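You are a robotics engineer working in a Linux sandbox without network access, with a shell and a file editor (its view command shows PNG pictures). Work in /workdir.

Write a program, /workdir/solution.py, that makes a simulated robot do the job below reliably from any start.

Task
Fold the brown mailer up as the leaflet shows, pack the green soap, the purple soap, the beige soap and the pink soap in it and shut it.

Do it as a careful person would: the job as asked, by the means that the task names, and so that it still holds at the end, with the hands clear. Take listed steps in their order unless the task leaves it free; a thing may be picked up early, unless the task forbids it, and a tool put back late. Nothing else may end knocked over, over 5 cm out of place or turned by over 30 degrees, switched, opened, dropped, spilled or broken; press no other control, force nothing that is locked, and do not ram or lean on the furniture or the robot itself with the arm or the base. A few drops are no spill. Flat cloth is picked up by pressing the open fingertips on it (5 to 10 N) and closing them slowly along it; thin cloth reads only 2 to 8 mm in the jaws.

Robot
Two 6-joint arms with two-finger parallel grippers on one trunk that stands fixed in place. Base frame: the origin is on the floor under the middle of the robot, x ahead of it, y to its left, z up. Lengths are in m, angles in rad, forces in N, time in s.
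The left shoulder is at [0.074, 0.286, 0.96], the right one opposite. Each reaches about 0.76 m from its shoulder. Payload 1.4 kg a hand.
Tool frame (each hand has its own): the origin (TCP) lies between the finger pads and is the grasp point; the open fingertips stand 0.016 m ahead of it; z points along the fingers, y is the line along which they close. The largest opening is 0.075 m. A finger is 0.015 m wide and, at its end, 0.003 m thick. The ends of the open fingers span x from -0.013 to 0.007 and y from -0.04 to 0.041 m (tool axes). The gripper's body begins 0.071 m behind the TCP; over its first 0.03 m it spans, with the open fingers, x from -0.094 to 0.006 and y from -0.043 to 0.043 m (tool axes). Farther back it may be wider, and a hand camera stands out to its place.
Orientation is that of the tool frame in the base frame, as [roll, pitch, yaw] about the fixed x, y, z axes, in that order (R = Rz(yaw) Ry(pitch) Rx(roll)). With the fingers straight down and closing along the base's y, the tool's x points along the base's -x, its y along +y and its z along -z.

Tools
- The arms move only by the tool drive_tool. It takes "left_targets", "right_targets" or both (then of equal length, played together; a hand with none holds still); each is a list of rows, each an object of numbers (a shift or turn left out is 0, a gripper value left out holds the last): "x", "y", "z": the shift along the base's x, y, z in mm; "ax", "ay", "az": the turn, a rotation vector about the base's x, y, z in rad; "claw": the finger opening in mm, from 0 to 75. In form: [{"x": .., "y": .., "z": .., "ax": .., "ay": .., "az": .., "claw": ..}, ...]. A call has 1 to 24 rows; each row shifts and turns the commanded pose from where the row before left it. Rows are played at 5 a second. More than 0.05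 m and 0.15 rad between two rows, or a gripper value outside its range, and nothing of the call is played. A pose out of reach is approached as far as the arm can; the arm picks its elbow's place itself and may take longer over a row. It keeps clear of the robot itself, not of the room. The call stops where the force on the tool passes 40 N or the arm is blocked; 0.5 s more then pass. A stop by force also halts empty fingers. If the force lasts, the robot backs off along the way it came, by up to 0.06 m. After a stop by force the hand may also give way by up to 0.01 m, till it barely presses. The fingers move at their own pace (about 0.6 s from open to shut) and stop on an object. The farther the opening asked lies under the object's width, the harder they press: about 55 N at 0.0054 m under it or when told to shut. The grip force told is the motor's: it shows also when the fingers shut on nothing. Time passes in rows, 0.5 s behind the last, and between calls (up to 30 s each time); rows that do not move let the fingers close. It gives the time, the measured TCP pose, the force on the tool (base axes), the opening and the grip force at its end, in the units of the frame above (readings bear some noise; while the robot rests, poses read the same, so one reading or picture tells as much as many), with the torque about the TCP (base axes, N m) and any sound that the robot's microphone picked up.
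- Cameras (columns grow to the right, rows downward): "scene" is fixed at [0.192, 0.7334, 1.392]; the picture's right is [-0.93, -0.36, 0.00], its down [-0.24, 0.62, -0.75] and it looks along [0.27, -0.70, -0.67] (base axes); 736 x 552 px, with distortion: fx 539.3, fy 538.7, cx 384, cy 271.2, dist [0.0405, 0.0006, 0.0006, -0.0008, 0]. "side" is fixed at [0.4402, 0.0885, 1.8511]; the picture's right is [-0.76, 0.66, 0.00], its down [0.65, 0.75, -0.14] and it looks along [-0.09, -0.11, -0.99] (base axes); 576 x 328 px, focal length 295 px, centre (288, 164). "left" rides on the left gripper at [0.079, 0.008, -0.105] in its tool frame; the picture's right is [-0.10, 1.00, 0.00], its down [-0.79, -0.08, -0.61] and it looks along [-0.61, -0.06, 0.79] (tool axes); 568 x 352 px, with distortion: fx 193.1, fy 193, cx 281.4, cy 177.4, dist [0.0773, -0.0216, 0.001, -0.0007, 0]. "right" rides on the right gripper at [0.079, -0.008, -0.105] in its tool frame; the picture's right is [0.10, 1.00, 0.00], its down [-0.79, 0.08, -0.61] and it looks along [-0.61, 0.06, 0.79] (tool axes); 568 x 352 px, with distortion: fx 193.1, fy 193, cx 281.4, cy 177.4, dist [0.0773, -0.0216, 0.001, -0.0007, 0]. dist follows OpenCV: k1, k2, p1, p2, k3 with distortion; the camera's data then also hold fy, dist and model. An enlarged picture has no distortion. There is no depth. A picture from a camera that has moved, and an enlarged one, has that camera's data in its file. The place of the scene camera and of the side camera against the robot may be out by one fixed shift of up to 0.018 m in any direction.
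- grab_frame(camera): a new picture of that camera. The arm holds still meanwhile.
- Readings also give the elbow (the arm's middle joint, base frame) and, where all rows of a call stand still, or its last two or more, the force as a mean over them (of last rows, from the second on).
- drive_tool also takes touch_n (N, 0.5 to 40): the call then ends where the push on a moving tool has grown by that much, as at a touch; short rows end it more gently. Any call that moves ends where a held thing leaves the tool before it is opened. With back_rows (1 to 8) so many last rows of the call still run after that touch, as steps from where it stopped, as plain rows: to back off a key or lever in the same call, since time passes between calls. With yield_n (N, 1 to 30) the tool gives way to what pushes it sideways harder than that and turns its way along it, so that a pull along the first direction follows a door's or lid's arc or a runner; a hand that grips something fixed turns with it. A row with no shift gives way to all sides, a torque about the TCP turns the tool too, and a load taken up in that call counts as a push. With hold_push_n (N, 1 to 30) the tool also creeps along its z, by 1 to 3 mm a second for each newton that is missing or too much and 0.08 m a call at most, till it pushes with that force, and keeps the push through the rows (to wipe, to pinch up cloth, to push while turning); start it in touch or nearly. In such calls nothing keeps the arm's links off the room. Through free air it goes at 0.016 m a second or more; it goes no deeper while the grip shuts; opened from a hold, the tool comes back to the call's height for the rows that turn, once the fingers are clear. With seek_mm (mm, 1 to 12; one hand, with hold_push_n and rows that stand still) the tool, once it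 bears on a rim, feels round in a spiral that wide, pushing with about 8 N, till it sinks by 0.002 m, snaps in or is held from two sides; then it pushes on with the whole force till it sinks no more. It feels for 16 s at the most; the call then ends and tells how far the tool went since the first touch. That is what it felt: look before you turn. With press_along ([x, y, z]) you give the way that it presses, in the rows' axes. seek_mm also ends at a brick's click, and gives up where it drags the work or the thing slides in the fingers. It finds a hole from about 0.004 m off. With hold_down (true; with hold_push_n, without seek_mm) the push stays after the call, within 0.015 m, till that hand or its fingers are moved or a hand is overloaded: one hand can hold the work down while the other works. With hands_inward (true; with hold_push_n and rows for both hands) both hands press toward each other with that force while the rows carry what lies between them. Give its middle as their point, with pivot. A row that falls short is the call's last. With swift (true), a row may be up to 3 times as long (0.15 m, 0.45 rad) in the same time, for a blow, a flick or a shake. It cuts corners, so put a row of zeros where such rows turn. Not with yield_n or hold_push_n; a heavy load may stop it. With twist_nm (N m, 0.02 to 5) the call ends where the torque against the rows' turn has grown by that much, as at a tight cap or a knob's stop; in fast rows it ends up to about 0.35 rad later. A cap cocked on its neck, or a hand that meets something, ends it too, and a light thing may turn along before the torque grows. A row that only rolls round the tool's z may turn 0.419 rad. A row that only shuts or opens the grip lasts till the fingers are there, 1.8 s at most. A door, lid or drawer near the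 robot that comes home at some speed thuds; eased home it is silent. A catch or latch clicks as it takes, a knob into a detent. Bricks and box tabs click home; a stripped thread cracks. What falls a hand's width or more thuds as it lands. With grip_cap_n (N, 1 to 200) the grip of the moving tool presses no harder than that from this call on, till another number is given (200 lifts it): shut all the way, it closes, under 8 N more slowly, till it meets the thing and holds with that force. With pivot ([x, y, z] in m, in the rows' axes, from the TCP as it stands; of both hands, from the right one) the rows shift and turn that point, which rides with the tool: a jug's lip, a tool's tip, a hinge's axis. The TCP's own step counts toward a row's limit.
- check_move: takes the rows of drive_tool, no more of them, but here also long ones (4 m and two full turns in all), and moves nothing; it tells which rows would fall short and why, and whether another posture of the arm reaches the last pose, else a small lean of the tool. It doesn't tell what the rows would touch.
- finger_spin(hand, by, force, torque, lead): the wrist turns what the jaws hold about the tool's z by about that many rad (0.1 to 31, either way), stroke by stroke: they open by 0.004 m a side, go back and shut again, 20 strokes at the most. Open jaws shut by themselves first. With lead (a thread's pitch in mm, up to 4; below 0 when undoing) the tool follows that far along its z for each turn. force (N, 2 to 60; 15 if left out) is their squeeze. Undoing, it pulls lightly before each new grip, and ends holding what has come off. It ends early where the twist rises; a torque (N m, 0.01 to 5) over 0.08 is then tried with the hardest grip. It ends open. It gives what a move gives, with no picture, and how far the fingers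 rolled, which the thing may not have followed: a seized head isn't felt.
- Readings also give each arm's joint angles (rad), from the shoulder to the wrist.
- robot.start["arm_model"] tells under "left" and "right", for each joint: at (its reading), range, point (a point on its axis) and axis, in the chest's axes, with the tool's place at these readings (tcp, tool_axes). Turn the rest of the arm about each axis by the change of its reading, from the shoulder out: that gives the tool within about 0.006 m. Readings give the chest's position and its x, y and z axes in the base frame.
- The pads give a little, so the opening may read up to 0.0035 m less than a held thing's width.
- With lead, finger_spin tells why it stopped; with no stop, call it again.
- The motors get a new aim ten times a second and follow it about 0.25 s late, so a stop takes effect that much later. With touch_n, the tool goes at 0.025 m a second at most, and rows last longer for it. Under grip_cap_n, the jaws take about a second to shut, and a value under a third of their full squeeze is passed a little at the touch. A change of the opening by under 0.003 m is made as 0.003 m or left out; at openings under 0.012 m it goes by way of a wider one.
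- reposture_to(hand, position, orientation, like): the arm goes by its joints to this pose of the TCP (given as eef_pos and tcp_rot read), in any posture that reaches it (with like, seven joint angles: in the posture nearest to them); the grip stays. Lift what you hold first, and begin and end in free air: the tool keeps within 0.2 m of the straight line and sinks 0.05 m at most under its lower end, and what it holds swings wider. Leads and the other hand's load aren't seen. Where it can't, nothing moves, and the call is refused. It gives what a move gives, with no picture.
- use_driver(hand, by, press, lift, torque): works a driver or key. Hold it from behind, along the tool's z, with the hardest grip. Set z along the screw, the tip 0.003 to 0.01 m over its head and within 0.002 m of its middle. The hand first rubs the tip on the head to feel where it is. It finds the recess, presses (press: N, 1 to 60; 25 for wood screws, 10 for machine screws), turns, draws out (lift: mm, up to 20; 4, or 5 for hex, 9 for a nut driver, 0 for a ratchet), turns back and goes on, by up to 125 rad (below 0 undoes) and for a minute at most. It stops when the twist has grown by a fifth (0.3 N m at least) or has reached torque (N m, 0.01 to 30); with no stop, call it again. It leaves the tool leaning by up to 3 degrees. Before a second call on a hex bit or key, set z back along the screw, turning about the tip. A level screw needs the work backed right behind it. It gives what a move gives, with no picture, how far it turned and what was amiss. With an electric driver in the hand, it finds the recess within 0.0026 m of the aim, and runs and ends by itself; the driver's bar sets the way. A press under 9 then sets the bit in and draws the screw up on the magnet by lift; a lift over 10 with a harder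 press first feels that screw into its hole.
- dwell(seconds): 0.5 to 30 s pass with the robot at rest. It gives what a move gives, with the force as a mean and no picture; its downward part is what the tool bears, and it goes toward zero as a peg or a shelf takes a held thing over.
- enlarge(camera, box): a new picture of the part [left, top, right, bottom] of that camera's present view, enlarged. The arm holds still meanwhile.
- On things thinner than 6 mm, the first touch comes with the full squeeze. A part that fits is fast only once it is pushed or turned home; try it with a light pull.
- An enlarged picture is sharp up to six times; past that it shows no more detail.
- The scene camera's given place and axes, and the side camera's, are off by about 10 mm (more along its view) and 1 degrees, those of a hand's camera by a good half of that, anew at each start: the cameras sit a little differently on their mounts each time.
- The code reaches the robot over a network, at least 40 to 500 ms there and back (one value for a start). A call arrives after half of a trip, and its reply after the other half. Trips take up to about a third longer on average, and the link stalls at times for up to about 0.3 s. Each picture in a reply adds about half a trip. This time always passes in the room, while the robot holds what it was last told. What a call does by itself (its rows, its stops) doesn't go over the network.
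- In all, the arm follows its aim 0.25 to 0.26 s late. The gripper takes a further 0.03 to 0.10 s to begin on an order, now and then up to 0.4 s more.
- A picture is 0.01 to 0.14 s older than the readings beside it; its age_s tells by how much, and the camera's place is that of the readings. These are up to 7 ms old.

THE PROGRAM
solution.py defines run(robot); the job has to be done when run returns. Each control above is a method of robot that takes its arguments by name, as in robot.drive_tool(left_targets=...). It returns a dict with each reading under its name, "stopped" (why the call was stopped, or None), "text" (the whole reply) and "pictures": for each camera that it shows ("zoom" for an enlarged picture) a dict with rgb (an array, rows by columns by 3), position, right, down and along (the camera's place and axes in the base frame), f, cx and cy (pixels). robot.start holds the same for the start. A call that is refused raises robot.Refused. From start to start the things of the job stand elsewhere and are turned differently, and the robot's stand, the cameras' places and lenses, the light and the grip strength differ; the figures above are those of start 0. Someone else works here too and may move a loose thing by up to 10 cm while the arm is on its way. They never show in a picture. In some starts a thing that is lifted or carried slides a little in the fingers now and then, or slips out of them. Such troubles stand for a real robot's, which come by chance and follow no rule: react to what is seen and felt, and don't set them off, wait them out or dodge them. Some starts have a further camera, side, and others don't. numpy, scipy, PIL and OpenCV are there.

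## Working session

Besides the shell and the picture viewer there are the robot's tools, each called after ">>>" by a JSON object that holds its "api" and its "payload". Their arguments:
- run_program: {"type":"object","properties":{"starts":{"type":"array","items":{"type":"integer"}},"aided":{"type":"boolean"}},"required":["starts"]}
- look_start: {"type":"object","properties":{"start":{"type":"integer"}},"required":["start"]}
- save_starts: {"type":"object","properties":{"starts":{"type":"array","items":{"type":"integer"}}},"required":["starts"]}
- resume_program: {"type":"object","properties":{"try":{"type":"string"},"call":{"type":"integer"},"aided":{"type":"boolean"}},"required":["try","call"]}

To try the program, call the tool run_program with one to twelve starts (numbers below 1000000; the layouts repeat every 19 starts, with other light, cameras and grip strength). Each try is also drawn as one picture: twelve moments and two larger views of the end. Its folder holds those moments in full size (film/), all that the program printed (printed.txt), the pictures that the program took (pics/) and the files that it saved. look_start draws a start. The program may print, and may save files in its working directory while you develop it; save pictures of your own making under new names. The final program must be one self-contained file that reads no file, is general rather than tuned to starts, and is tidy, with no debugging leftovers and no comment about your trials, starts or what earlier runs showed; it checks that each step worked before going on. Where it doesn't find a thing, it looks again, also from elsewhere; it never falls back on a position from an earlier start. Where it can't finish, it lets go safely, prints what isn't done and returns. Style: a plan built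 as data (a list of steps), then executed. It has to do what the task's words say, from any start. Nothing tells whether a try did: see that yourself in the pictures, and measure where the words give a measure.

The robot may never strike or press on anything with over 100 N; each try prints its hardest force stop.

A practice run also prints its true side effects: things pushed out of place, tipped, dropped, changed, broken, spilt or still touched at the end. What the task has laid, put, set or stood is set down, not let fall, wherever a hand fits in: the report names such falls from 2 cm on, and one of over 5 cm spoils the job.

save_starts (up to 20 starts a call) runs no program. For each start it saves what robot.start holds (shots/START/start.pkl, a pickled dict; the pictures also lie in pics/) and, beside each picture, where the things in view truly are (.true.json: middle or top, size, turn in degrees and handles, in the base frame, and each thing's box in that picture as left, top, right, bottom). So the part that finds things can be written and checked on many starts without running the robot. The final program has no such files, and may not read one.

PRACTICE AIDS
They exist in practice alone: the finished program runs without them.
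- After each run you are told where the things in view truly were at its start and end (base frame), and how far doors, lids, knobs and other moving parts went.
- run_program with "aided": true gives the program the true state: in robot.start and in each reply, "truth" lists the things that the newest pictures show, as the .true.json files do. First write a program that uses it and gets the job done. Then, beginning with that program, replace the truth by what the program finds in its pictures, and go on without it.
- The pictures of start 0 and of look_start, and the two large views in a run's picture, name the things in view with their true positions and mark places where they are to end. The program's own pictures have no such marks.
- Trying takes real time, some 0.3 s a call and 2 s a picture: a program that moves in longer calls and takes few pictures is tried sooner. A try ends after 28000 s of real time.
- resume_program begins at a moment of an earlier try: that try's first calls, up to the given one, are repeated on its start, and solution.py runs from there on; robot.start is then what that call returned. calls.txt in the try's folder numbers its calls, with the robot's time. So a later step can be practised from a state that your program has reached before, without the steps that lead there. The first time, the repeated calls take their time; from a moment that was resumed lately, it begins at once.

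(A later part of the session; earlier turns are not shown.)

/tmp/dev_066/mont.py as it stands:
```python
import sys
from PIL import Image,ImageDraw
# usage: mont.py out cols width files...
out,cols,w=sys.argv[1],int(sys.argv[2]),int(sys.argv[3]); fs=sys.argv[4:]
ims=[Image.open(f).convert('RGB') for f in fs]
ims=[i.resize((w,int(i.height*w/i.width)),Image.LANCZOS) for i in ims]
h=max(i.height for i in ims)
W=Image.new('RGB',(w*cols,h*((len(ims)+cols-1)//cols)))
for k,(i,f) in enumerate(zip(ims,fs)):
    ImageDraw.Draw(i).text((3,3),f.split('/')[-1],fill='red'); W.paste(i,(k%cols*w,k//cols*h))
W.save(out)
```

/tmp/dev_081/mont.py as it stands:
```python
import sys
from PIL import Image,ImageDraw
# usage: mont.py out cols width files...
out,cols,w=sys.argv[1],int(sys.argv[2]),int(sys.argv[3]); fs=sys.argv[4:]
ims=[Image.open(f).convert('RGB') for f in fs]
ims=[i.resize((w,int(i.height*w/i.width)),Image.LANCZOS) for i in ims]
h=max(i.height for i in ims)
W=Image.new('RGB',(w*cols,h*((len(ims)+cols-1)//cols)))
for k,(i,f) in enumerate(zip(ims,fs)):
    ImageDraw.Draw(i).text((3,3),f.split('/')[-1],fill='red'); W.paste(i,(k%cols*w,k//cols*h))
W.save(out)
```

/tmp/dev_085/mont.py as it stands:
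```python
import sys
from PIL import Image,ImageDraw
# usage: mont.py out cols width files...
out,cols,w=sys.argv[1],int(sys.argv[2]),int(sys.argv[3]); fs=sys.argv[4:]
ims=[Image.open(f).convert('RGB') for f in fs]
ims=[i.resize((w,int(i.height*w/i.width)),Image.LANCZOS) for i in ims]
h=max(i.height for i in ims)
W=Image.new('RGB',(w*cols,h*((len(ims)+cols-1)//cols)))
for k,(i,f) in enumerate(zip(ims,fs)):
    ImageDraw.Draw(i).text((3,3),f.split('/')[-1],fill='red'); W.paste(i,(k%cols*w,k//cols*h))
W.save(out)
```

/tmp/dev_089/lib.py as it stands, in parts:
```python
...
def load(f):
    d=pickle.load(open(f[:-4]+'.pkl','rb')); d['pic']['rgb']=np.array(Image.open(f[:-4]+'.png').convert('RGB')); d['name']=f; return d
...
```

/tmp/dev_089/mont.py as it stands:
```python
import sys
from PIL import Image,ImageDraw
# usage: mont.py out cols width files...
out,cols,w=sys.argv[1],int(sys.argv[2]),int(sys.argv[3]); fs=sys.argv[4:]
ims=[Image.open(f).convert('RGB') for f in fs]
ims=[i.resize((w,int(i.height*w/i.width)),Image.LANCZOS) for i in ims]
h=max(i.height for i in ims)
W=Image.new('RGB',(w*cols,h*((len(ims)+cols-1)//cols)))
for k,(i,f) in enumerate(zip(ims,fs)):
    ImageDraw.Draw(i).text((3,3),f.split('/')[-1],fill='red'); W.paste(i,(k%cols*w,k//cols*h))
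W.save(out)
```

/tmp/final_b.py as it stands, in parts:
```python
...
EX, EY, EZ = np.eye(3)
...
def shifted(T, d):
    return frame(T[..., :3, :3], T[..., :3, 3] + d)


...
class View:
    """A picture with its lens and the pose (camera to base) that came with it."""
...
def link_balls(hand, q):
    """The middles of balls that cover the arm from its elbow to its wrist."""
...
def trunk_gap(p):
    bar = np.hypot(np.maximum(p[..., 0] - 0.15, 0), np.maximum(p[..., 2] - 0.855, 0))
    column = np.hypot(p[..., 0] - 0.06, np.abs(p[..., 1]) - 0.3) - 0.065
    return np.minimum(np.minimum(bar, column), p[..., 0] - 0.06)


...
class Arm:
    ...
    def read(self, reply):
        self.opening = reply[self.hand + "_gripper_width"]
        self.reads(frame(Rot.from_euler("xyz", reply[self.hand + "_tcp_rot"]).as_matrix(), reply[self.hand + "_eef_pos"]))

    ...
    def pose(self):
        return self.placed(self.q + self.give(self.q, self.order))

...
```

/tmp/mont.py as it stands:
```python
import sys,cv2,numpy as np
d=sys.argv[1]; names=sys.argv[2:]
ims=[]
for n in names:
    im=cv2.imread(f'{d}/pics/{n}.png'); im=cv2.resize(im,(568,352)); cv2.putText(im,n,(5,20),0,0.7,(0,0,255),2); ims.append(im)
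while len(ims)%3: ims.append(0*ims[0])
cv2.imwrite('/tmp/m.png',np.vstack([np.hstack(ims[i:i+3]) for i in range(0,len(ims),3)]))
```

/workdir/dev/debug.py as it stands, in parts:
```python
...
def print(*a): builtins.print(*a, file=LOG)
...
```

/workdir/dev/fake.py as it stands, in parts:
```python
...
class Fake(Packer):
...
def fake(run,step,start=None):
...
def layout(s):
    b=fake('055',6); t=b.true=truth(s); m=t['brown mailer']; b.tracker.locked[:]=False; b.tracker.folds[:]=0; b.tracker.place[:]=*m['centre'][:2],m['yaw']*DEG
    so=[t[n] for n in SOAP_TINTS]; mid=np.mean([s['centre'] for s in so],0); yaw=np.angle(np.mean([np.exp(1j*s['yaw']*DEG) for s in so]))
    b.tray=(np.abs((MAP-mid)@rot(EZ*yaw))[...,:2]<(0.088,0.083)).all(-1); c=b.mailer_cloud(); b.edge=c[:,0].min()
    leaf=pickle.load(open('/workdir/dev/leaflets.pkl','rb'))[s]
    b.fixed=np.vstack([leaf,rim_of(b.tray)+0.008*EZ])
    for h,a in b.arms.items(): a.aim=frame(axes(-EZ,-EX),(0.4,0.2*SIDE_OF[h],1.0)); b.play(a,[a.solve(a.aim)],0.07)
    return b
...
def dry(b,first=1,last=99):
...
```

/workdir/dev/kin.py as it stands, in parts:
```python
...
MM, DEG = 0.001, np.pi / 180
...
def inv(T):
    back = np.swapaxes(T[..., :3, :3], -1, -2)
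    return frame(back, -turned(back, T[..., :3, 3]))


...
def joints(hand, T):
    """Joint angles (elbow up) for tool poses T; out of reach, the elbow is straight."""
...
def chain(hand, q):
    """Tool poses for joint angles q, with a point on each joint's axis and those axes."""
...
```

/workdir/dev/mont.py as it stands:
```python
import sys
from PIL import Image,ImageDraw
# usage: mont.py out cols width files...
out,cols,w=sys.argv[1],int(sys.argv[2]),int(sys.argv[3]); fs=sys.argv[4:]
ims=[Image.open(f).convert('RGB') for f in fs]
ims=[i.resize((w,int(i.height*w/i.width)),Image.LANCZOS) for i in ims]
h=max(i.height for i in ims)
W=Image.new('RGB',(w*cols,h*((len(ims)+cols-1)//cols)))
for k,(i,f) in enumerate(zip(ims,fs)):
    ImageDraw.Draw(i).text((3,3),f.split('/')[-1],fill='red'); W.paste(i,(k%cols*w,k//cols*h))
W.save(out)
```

```bash
cd /workdir && cmp solution.py /tmp/final_b.py && ls runs/092_start145/film && ls runs/092_start145/pics/*.png | sed 's/.*\///; s/.png//' | sort -n | tail -52 | tr '\n' ' '; echo; for s in 142 147; do ls runs/092_start$s/pics/*.png | sed 's/.*\///; s/.png//' | sort -n | tail -16 | tr '\n' ' '; echo; done
```

```text
00_0s.png
01_49s.png
02_103s.png
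03_171s.png
04_274s.png
05_437s.png
06_618s.png
07_812s.png
08_1000s.png
09_1236s.png
10_1535s.png
11_1800s.png
501_right 504_left 512_right 557_left 558_right 561_left 569_right 600_left 601_right 604_right 620_left 621_right 624_right 633_left 664_left 665_right 670_right 688_left 689_right 693_left 706_right 708_right 730_left 731_right 734_left 747_right 749_right 772_right 777_left 778_right 781_right 789_left 812_left 813_right 816_right 823_left 850_left 851_right 853_right 855_right 874_left 875_right 886_left 887_right 899_left 900_right 910_left 911_right 922_left 923_right 933_left 934_right 
910_left 938_left 939_right 942_right 961_left 962_right 966_left 981_left 982_right 986_left 1000_left 1001_right 1003_left 1008_right 1033_left 1034_right 
1018_left 1043_left 1044_right 1047_right 1067_left 1068_right 1072_left 1086_left 1087_right 1091_left 1106_left 1107_right 1109_left 1115_right 1140_left 1141_right 
```

View /workdir/runs/092_start145/film.png

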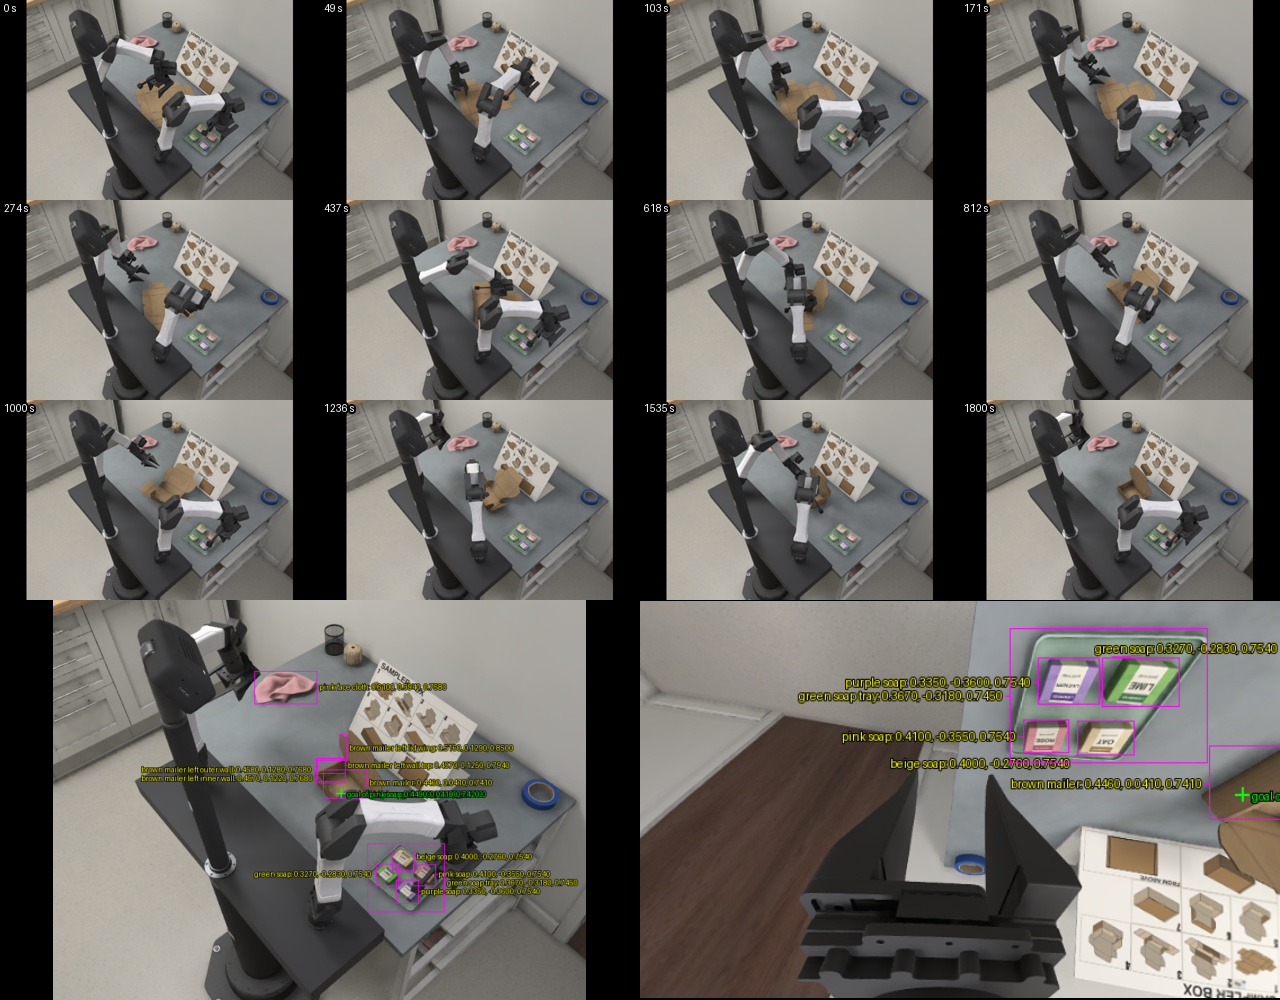

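```bash
cd /workdir && python3 /tmp/mont.py runs/092_start145 850_left 851_right 853_right 855_right 874_left 875_right && sed -n '795,830p' runs/092_start145/calls.txt | tr '\n' ';'
```

```text
795 1646.2 s drive_tool;796 1647.8 s drive_tool;797 1649.1 s drive_tool;798 1651.6 s drive_tool;799 1653.2 s drive_tool;800 1655.5 s drive_tool;801 1659.7 s drive_tool;802 1660.9 s drive_tool;803 1663.3 s drive_tool;804 1664.5 s drive_tool;805 1665.9 s drive_tool;806 1667.7 s drive_tool;807 1670.3 s drive_tool;808 1671.7 s drive_tool;809 1674.0 s drive_tool;810 1674.4 s grab_frame;811 1674.8 s grab_frame;812 1676.3 s drive_tool;813 1677.5 s drive_tool;814 1678.7 s drive_tool;815 1680.5 s drive_tool;816 1681.7 s drive_tool;817 1682.9 s drive_tool;818 1684.7 s drive_tool;819 1687.3 s drive_tool;820 1689.3 s drive_tool;821 1691.5 s drive_tool;822 1691.8 s grab_frame;823 1692.3 s grab_frame;824 1693.8 s drive_tool;825 1695.0 s drive_tool;826 1696.2 s drive_tool;827 1698.0 s drive_tool;828 1699.2 s drive_tool;829 1700.4 s drive_tool;830 1702.2 s drive_tool;
```

View /tmp/m.png

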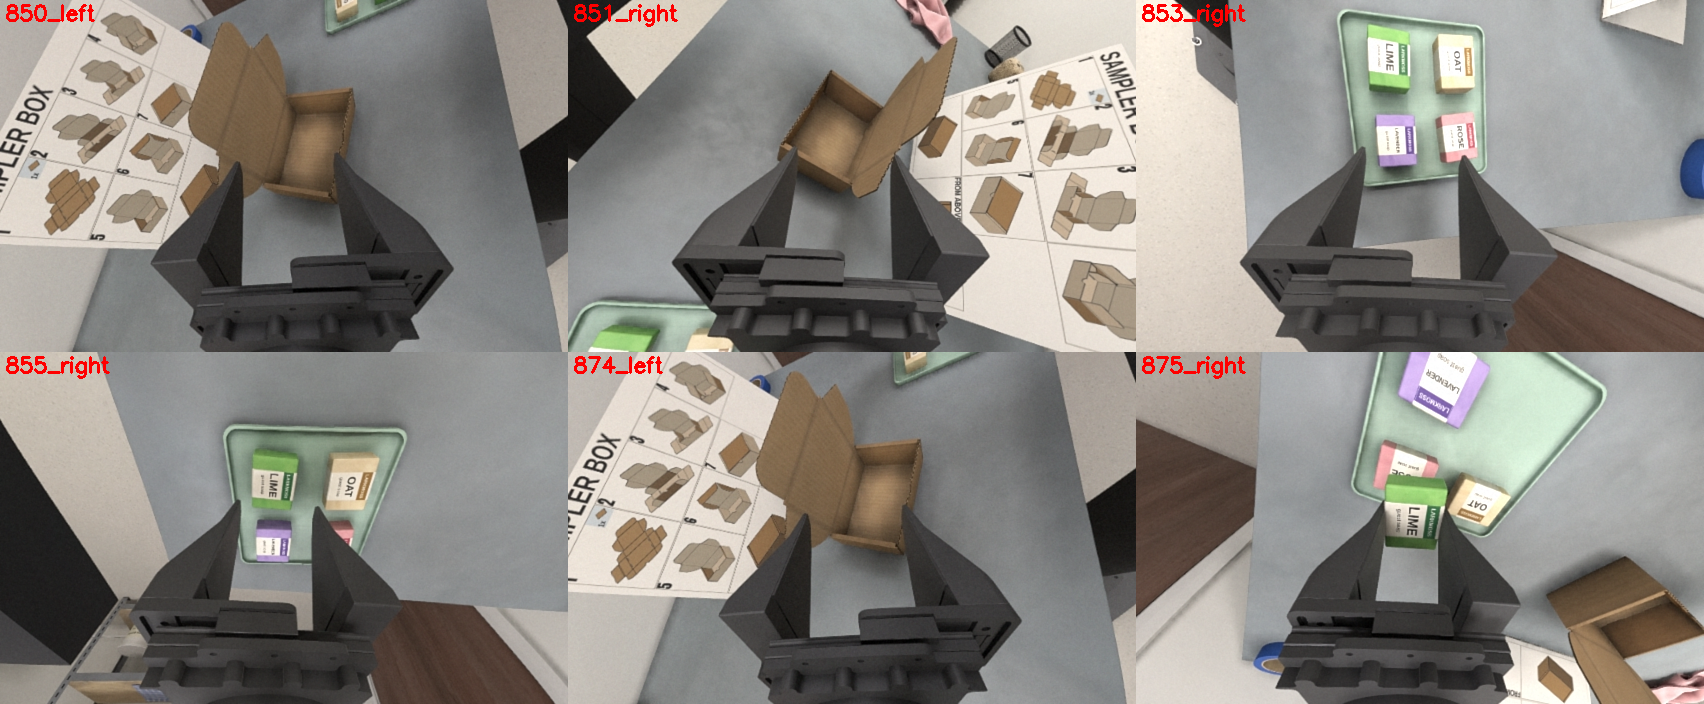

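```bash
cd /workdir && cat > /tmp/ends.py <<'E'
import sys,glob,cv2,numpy as np,re
rows=[]
for s in sys.argv[2:]:
    d=f'/workdir/runs/{sys.argv[1]}_start{s}/pics/'
    fs=sorted(glob.glob(d+'*_left.png'),key=lambda f:int(f.split('/')[-1].split('_')[0]))
    rs=sorted(glob.glob(d+'*_right.png'),key=lambda f:int(f.split('/')[-1].split('_')[0]))
    num=lambda f:int(f.split('/')[-1].split('_')[0])
    pairs=[(f,g) for f in fs for g in rs if num(g)==num(f)+1]
    out=[]
    for f in (pairs[-4][0],pairs[-1][0]):
        im=cv2.imread(f)[10:260,140:424].copy(); cv2.putText(im,f'{s} {num(f)}',(4,16),0,0.55,(0,0,255),2); out.append(im)
    rows.append(np.hstack(out))
while len(rows)%3: rows.append(0*rows[0])
cv2.imwrite('/tmp/m.png',np.vstack([np.hstack(rows[i:i+3]) for i in range(0,len(rows),3)]))
E
python3 /tmp/ends.py 092 138 141 142 143 144 149 139 147 150 146 140; grep -n reposture runs/092_start145/calls.txt | tr '\n' ';'
```

```text
1:1 0.9 s reposture_to;2:2 2.0 s reposture_to;465:465 952.1 s reposture_to;466:466 953.1 s reposture_to;469:469 956.2 s reposture_to;470:470 957.2 s reposture_to;473:473 960.2 s reposture_to;474:474 961.3 s reposture_to;477:477 964.3 s reposture_to;478:478 965.4 s reposture_to;481:481 968.7 s reposture_to;482:482 969.7 s reposture_to;485:485 973.0 s reposture_to;486:486 974.0 s reposture_to;489:489 977.5 s reposture_to;490:490 978.5 s reposture_to;699:699 1450.0 s reposture_to;700:700 1451.1 s reposture_to;770:770 1599.0 s reposture_to;771:771 1600.0 s reposture_to;
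```

View /tmp/m.png

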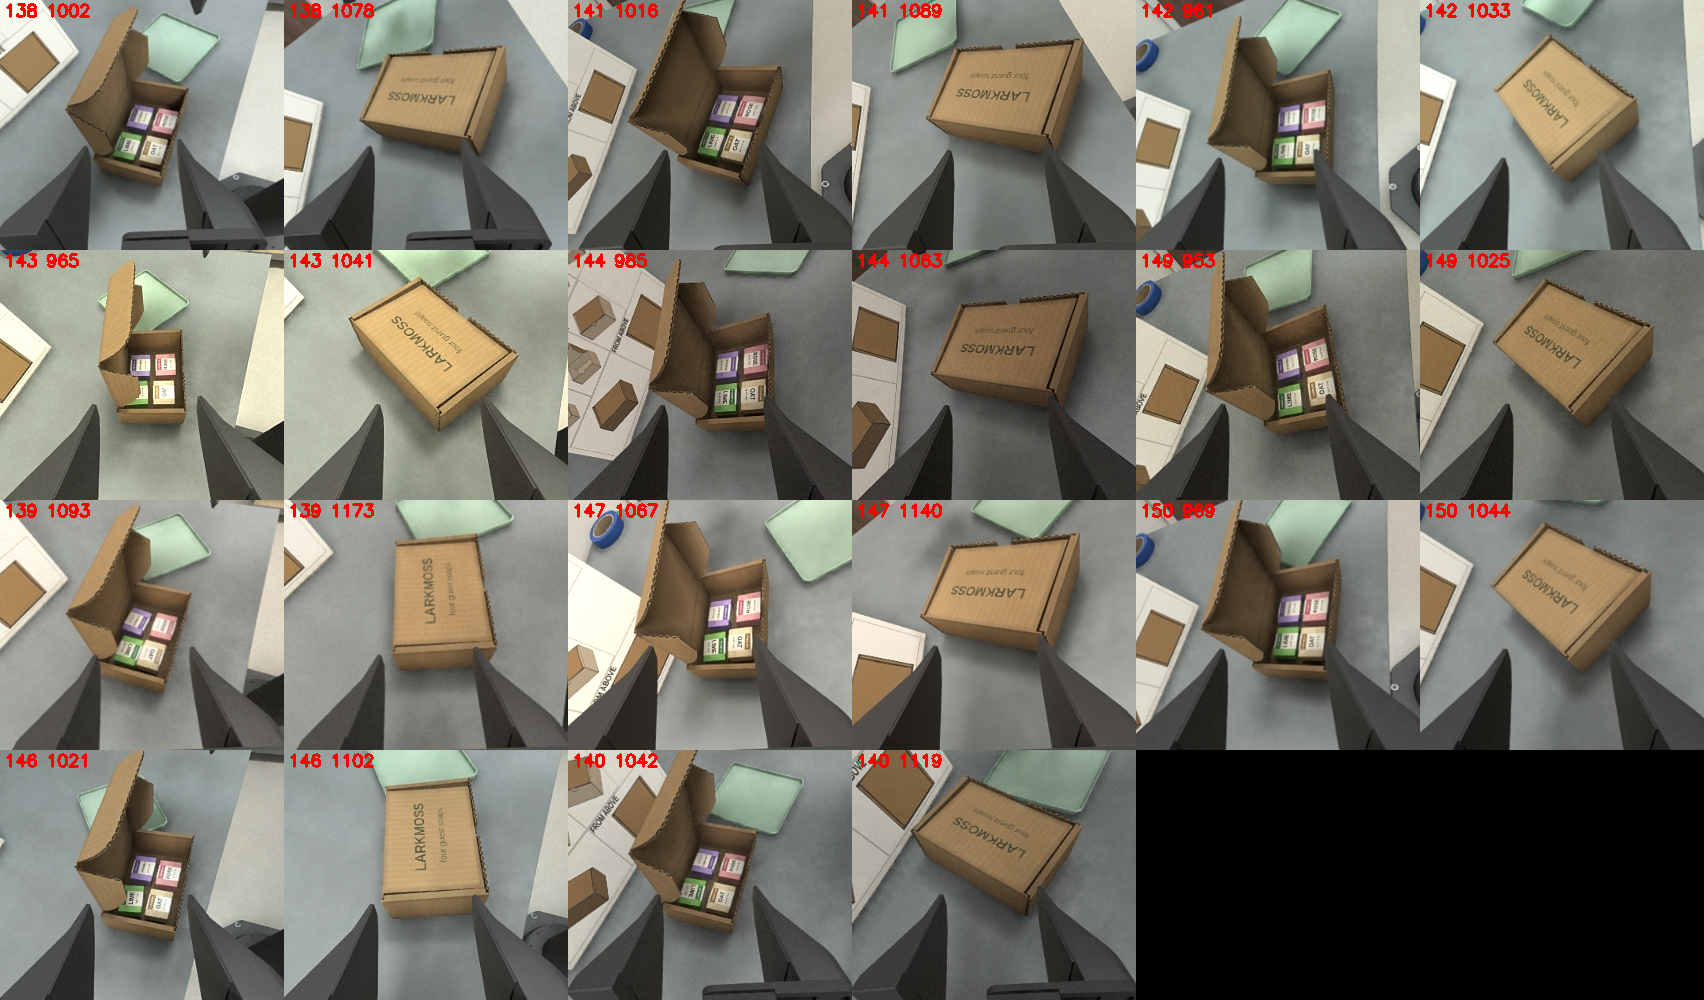

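```bash
cd /workdir && for d in runs/091_* runs/092_*; do echo -n "${d#runs/}:$(grep reposture $d/calls.txt | awk 'NR>2{printf "%d,", $2}' | tr ',' '\n' | awk 'NR%2==1' | tr '\n' ',') "; done; echo; grep -h "!! c.*stopped" runs/089_*/log.txt runs/090_*/log.txt | sed 's/.*stopped in row [0-9]* //' | cut -c1-75 | sort | uniq -c | sort -rn; ls runs/092_start145/pics/*.png | sed 's/.*\///; s/.png//' | sort -n | awk -F_ '$1>430 && $1<560' | tr '\n' ' '; sed -n 440,470p runs/092_start145/calls.txt | awk '{printf "%s:%s ", $1, substr($4,1,4)}'; sed -n 1,200p dev/kin.py | grep -n "^def \|^[A-Z_, ]* = " | cut -c1-170
```

```text
091_start114:1380,1565, 091_start115:788,792,795,798,801,804,864,867,870,873,1324,1451,1582, 091_start116:873,878,882,887,900,906,1409,1559,1799,1857, 091_start117:114,1159,1481,1653,1985, 091_start118:1222,1366, 091_start120:402,505,899,1630,1834, 091_start121:1521,1678, 091_start127:1419,1422,1425,1665,1836,2150, 091_start128:1187,1367, 091_start129:796,1129,1288, 091_start131:505,1185,1317, 091_start132:1415,1602, 092_start138:963,1308,1506, 092_start139:402,707,1458,1597, 092_start140:1372,1377,1557, 092_start141:726,729,732,735,1100,1230, 092_start142:1175,1318, 092_start143:1179, 092_start144:1121,1290, 092_start145:952,956,960,964,968,973,977,1450,1599, 092_start146:1149,1304, 092_start147:834,1079,1287, 092_start149:793,1158,1295,1301, 092_start150:611,1264,1450, 
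     15 (right hand): the held thing left the tool; the commanded pose is now the m
     11 (left hand): the held thing left the tool; the commanded pose is now the me
      2 (right hand): the force on the tool passed its limit at 40 N (the readings 
      1 (left hand): the force on the tool passed its limit at 57 N (the readings a
      1 (left hand): the force on the tool passed its limit at 45 N (the readings a
443_left 444_right 447_right 454_left 483_left 484_right 487_right 500_left 501_right 504_left 512_right 557_left 558_right 440:driv 441:driv 442:driv 443:driv 444:driv 445:driv 446:driv 447:grab 448:grab 449:driv 450:driv 451:grab 452:driv 453:driv 454:driv 455:driv 456:driv 457:driv 458:driv 459:grab 460:driv 461:driv 462:driv 463:driv 464:driv 465:repo 466:repo 467:driv 468:driv 469:repo 470:repo 21:MM, DEG = 0.001, np.pi / 180
22:TABLE = 0.74
23:HANDS = ("left", "right")
24:OTHER = {"left": "right", "right": "left"}
25:EX, EY, EZ = np.eye(3)
26:NOTHING = np.array([[0, 0, -9.0]])
39:def rot(vector):
43:def rotvec(matrix):
47:def norm(v):
51:def unit(v):
56:def frame(R=np.eye(3), p=(0, 0, 0)):
58:    T = np.zeros(np.broadcast_shapes(R.shape[:-2], p.shape[:-1]) + (4, 4))
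63:def turned(R, v):
67:def inv(T):
72:def apply(T, points):
79:def about(point, axis, angle):
81:    R = rot(np.asarray(axis, float) * angle)
85:def backed(poses, distance):
89:def shifted(T, d):
93:def blend(A, B, t):
97:def axes(z, x):
104:def on_table(x, y, yaw, z=TABLE + MM):
110:SHOULDER = {"left": np.array([0.06, 0.3, 0.96]), "right": np.array([0.06, -0.3, 0.96])}
111:UPPER, FORE, FORE_BEND = 0.264, np.hypot(0.245, 0.06), np.arctan2(0.06, 0.245)
112:LIMITS = np.array([[-2.58, 2.58], [-1.536, 2.059], [0.035, 3.054], [-1.536, 1.536], [-1.536, 1.536], [-2.059, 2.059]])
113:TIP = np.array([0, 0, 0.016])
116:def joints(hand, T):
134:def leeway(q):
139:def chain(hand, q):
154:    T = frame(np.stack([x, y, z], -1), p5 + 0.044 * x + 0.1663 * z)
158:def torques(hand, q, force):
164:def weight(hand, q):
```

```bash
cd /workdir && sed -n 108,169p dev/kin.py; cat > /tmp/t9.py <<'E'
exec(open('/workdir/dev/fake.py').read())
np.set_printoptions(precision=0)
b=layout(12)
for s,t in ((145,952),(141,726),(115,788),(115,864),(116,873),(127,1419)):
    d=glob.glob(f'/workdir/runs/09[12]_start{s}')[0]
    calls=[l.split() for l in open(d+'/calls.txt')]; grabs=[c for c in calls if c[3]=='grab_frame']
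    pics=sorted((f for f in glob.glob(d+'/pics/*.json') if int(f.split('/')[-1].split('_')[0])>0),key=lambda f:int(f.split('/')[-1].split('_')[0]))
    k=max(i for i,c in enumerate(grabs) if float(c[1])<t); first=[i for i,c in enumerate(calls) if c[3]=='reposture_to' and float(c[1])>=t][0]
    print(s,len(grabs),len(pics),'calls after look',first-int(grabs[k][0]))
    for f in pics[k-1:k+1]:
        h=f.split('_')[-1][:-5]; p=json.load(open(f)); p['rgb']=np.zeros((2,2,3)); T=View(p).pose@inv(b.arms[h].told_mount); q=joints(h,T); _,pts,_=chain(h,q)
        print('  ',f.split('/')[-1],'tcp',T[:3,3]/MM,'z',T[:3,2]*10,'x',T[:3,0]*10,'elbow',pts[2]/MM,'wrist',pts[3]/MM,'last',pts[4]/MM,'q',q/DEG,'trunk',trunk_gap(link_balls(h,q))[-4:]/MM)
E
python3 /tmp/t9.py
```

```text
# ---------------------------------------------------------------- the arms

SHOULDER = {"left": np.array([0.06, 0.3, 0.96]), "right": np.array([0.06, -0.3, 0.96])}
UPPER, FORE, FORE_BEND = 0.264, np.hypot(0.245, 0.06), np.arctan2(0.06, 0.245)
LIMITS = np.array([[-2.58, 2.58], [-1.536, 2.059], [0.035, 3.054], [-1.536, 1.536], [-1.536, 1.536], [-2.059, 2.059]])
TIP = np.array([0, 0, 0.016])


def joints(hand, T):
    """Joint angles (elbow up) for tool poses T; out of reach, the elbow is straight."""
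    x, z = T[..., :3, 0], T[..., :3, 2]
    w = T[..., :3, 3] - 0.044 * x - 0.1663 * z - SHOULDER[hand]
    q1 = np.arctan2(w[..., 1], w[..., 0])
    c, s = np.cos(q1), np.sin(q1)
    zr, zt = z[..., 0] * c + z[..., 1] * s, z[..., 1] * c - z[..., 0] * s
    xr, xt = x[..., 0] * c + x[..., 1] * s, x[..., 1] * c - x[..., 0] * s
    pitch, q5 = np.arctan2(-zr, -z[..., 2]), np.arcsin(np.clip(zt, -1, 1))
    r = np.hypot(w[..., 0], w[..., 1]) + 0.074 * np.sin(pitch) - 0.02
    h = w[..., 2] + 0.074 * np.cos(pitch)
    bend = np.arccos(np.clip((r * r + h * h - UPPER ** 2 - FORE ** 2) / (2 * UPPER * FORE), -1, 1))
    q2 = np.arctan2(r, h) - np.arctan2(FORE * np.sin(bend), UPPER + FORE * np.cos(bend))
    q3 = bend + FORE_BEND
    q6 = np.arctan2(xt / np.maximum(np.cos(q5), 1e-9), x[..., 2] * np.sin(pitch) - xr * np.cos(pitch))
    return np.stack([q1, q2, q3, pitch + np.pi - q2 - q3, q5, q6], -1)


def leeway(q):
    """The least angle by which a joint stays off its stop, or the elbow off being stretched."""
    return np.minimum(np.minimum(q - LIMITS[:, 0], LIMITS[:, 1] - q).min(-1), 0.5 * (q[..., 2] - FORE_BEND - 0.25))


def chain(hand, q):
    """Tool poses for joint angles q, with a point on each joint's axis and those axes."""
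    a1, a2, a3, a4, a5, a6 = np.moveaxis(np.asarray(q)[..., None], -2, 0)
    out, side = np.cos(a1) * EX + np.sin(a1) * EY, np.cos(a1) * EY - np.sin(a1) * EX

    def way(angle):
        return np.sin(angle) * out + np.cos(angle) * EZ
    p1 = SHOULDER[hand] + 0 * out
    p2 = p1 + 0.02 * out
    p3 = p2 + UPPER * way(a2)
    p4 = p3 + FORE * way(a2 + a3 - FORE_BEND)
    down, ahead = way(a2 + a3 + a4), way(a2 + a3 + a4 - np.pi / 2)
    p5 = p4 + 0.074 * down
    z, y = np.cos(a5) * down + np.sin(a5) * side, np.cos(a5) * side - np.sin(a5) * down
    x, y = np.sin(a6) * y - np.cos(a6) * ahead, np.cos(a6) * y + np.sin(a6) * ahead
    T = frame(np.stack([x, y, z], -1), p5 + 0.044 * x + 0.1663 * z)
    return T, np.stack([p1, p2, p3, p4, p5, p5], -2), np.stack([EZ + 0 * out, side, side, side, ahead, z], -2)


def torques(hand, q, force):
    """The joint torques with which the fingertips push with this force."""
    T, points, ways = chain(hand, q)
    return turned(np.cross(ways, apply(T, TIP)[..., None, :] - points), force)


def weight(hand, q):
    """The torques that the arm's own weight puts on its joints."""
    T, p, ways = chain(hand, q)
    parts = [((p[1] + p[2]) / 2, 1.4, 2), ((p[2] + p[3]) / 2, 1.0, 3), (p[3], 0.4, 3), (p[4], 0.35, 4),
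             (apply(T, [-0.035, 0, -0.1]), 0.8, 6)]
    return sum((np.cross(at - p, -9.81 * mass * EZ) * ways).sum(1) * (np.arange(6) < borne_by) for at, mass, borne_by in parts)
145 117 117 calls after look 5
   504_left.json tcp [325.  94. 812.] z [ 2. -6. -8.] x [-0.  8. -6.] elbow [ 121.  265. 1219.] wrist [ 267.  179. 1032.] last [299. 161. 968.] q [-30.  11. 141.  -2. -26.  47.] trunk [175. 220. 244. 187.]
   512_right.json tcp [ 353. -112.  756.] z [ 8.  2. -6.] x [-2. 10. -1.] elbow [ 228. -185. 1150.] wrist [ 185. -214.  903.] last [ 233. -182.  857.] q [ 34.  44. 162. -77. -18. 100.] trunk [ 60.  96. 119.  83.]
141 137 137 calls after look 5
   436_left.json tcp [325. 142. 829.] z [  1.  -0. -10.] x [-1. 10. -0.] elbow [ 150.  231. 1207.] wrist [ 318.  102. 1069.] last [321. 100. 995.] q [-38.  21. 116.  40.   2.  45.] trunk [258. 279. 269. 221.]
   445_right.json tcp [342. -51. 776.] z [ 5.  7. -5.] x [ 7. -7. -3.] elbow [ 201. -166. 1159.] wrist [ 183. -183.  908.] last [ 229. -139.  870.] q [ 44.  41. 158. -79.  10. -77.] trunk [ 62.  98. 118.  81.]
115 154 154 calls after look 5
   464_left.json tcp [334. 169. 830.] z [  1.   0. -10.] x [-1. 10.  0.] elbow [ 142.  243. 1211.] wrist [ 313.  125. 1068.] last [318. 121. 994.] q [-35.  18. 121.  36.   6.  48.] trunk [243. 277. 269. 218.]
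   472_right.json tcp [338. -16. 785.] z [ 5.  7. -5.] x [ 6. -7. -3.] elbow [ 176. -153. 1164.] wrist [ 179. -151.  912.] last [219. -99. 877.] q [ 52.  39. 154. -75.  -0. -70.] trunk [ 64.  97. 114.  73.]
115 154 154 calls after look 5
   518_left.json tcp [333. 166. 822.] z [ 1. -4. -9.] x [-1.  9. -4.] elbow [ 115.  276. 1221.] wrist [ 294.  197. 1062.] last [314. 188. 991.] q [-24.   9. 134.  20. -17.  57.] trunk [191. 236. 265. 212.]
   527_right.json tcp [344. -15. 787.] z [ 5.  7. -5.] x [ 6. -7. -3.] elbow [ 180. -154. 1163.] wrist [ 182. -152.  911.] last [ 224. -101.  877.] q [ 51.  40. 153. -75.   1. -71.] trunk [ 65.  99. 117.  77.]
116 148 148 calls after look 15
   456_left.json tcp [333.  86. 828.] z [  1.   2. -10.] x [-4.  9.  1.] elbow [ 177.  177. 1177.] wrist [ 331.   15. 1060.] last [329.  17. 986.] q [-46.  35.  97.  51.  12.  22.] trunk [271. 276. 263. 222.]
   464_right.json tcp [371. -89. 785.] z [ 8.  3. -5.] x [-5.  8. -3.] elbow [ 213. -201. 1169.] wrist [ 201. -209.  917.] last [ 255. -174.  880.] q [ 33.  38. 159. -77. -12.  75.] trunk [ 80. 120. 146. 108.]
127 178 178 calls after look 4
   771_right.json tcp [372.  87. 827.] z [  1.   3. -10.] x [  0. -10.  -3.] elbow [ 198. -121. 1125.] wrist [ 349.   73. 1071.] last [360.  87. 999.] q [ 52.  51.  65.  50.   6. -38.] trunk [289. 305. 299. 255.]
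   778_left.json tcp [355. 282. 779.] z [ 8. -3. -5.] x [-4. -9. -0.] elbow [ 248.  379. 1149.] wrist [181. 351. 908.] last [235. 373. 862.] q [ 23.  44. 166. -83. -36. -64.] trunk [ 61. 100. 126.  86.]
```

```bash
cd /workdir && cat > /tmp/t10.py <<'E'
exec(open('/workdir/dev/fake.py').read())
b=layout(12); rows=[]
for d in sorted(glob.glob('/workdir/runs/09[12]_start*')):
    calls=[l.split() for l in open(d+'/calls.txt')]; grabs=[c for c in calls if c[3]=='grab_frame']
    pics=sorted((f for f in glob.glob(d+'/pics/*.json') if int(f.split('/')[-1].split('_')[0])>0),key=lambda f:int(f.split('/')[-1].split('_')[0]))
    for k,f in enumerate(pics[:-1]):
        h=f.split('_')[-1][:-5]; p=json.load(open(f)); p['rgb']=np.zeros((2,2,3)); T=View(p).pose@inv(b.arms[h].told_mount); q=joints(h,T); w=chain(h,q)[1][3]
        low=chain(h,joints(h,shifted(T,-0.018*EZ)))[1][3]
        n=sum(c[3]=='reposture_to' for c in calls[int(grabs[k][0]):int(grabs[k+1][0])])//2
        if trunk_gap(low)<0.075: rows.append((round(trunk_gap(low)/MM),f'{h[0]}({w[0]/MM:.0f},{w[2]/MM:.0f})S{d[-3:]}t{float(grabs[k][1]):.0f}',n))
print(' '.join(f'{g}:{t}'+'*'*n for g,t,n in sorted(rows)))
E
python3 /tmp/t10.py
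cat > /tmp/t11.py <<'E'
exec(open('/workdir/dev/fake.py').read())
_p=Fake.play
def play(self,arm,orders,claws,**o):
    g=trunk_gap(chain(arm.hand,np.array(orders))[1][:,3]).min(); self.least=min(getattr(self,'least',1),g); _p(self,arm,orders,claws,**o)
Fake.play=play
_d=Fake.do
def do(self,way):
    self.least=1; _d(self,way)
    if self.least<0.066: self.log+='{%d}'%(self.least/MM)
Fake.do=do
for s in map(int,sys.argv[1:]):
    print(f'L{s}: ',end=''); dry(layout(s))
E
export OMP_NUM_THREADS=1 OPENBLAS_NUM_THREADS=1; (timeout 500 python3 /tmp/t11.py 12 8 2 6 14 > /tmp/a.txt 2>&1 &  timeout 500 python3 /tmp/t11.py 1 13 7 3 15 > /tmp/b.txt 2>&1; wait); cat /tmp/a.txt /tmp/b.txt
```

```text
46:r(185,903)S145t944******* 47:l(181,908)S127t1413*** 48:r(183,908)S141t719**** 49:l(178,914)S149t786* 49:r(179,912)S115t782****** 50:r(182,911)S115t858**** 58:r(200,901)S121t877 59:r(190,917)S146t790 59:r(194,913)S138t878 59:r(195,912)S138t953* 60:l(183,923)S142t870 60:r(191,917)S145t1034 61:l(192,916)S115t984 62:r(193,918)S114t1000 62:r(203,905)S132t945 63:l(194,918)S150t1017 63:l(201,910)S147t872 64:l(189,925)S145t1162 65:r(206,905)S139t1050 65:r(208,903)S142t787 66:l(198,918)S131t853 67:r(191,925)S149t666 67:r(201,917)S116t850****** 69:l(184,976)S140t1538* 71:l(208,914)S132t1019 74:l(199,978)S143t1292
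L12: 1PB 2 3Pb 4PB 5cH 6b 7B 8cb 9CB 10 11s 12s 13S 14S 15tct 16tt 17t 18t 19Cb 20B 21t 22CS 23t ok
L8: 1Pb 2 3CPb 4PB 5cH 6b 7B 8cb{60} 9CB 10 11cs 12s 13S 14S 15Ct 16t 17t 18tt 19Cb 20B 21t 22CS 23t ok
L2: 1PB 2 3Pb 4PB 5H 6cb 7B 8cb 9CB{54} 10 11s 12s 13S 14S 15Ct 16t 17t 18t 19Cb 20B 21t 22CS 23t ok
L6: 1Pb 2 3CPb 4PCB 5T 6Cb 7B 8Cb 9CB{50} 10 11s 12s 13S 14S 15T 16CT 17T 18T 19Cb 20B 21t 22CS 23t ok
L14: 1Pb 2 3CPb 4PB 5cT 6Cb 7B 8Cb 9CB 10 11s 12s 13S 14S 15t 16Tt 17t 18T 19b 20CB 21t 22CS 23t ok
L1: 1Pb 2 3CPb 4PB 5H 6b 7B 8cb{59} 9CB 10 11cs 12s 13S 14S 15t 16t 17t 18t 19b 20B 21t 22CS 23t ok
L13: 1Pb 2CPb 3 4PB 5CT 6Cb 7B 8b{65} 9B 10 11Cs 12s 13S 14S 15Ct 16t 17Ct 18tt 19Cb 20B 21t 22CS 23t ok
L7: 1Pb 2CPb 3 4PB 5CT 6Cb 7CB 8Cb 9CB 10 11Cs 12s 13S 14S 15Ct 16t 17t 18T 19Cb 20B 21t 22CS 23t ok
L3: 1Pb 2 3Pb 4CPB 5CT 6b 7CB 8Cb 9CB 10 11Cs 12s 13S 14S 15t 16t 17Ct 18t 19b 20CB 21t 22CS 23t ok
L15: 1PPb 2Cb 3 4PB 5CH 6b 7B 8b 9CB 10 11cs 12s 13S 14S 15t 16t 17t 18t 19b 20B 21t 22S 23t ok
```

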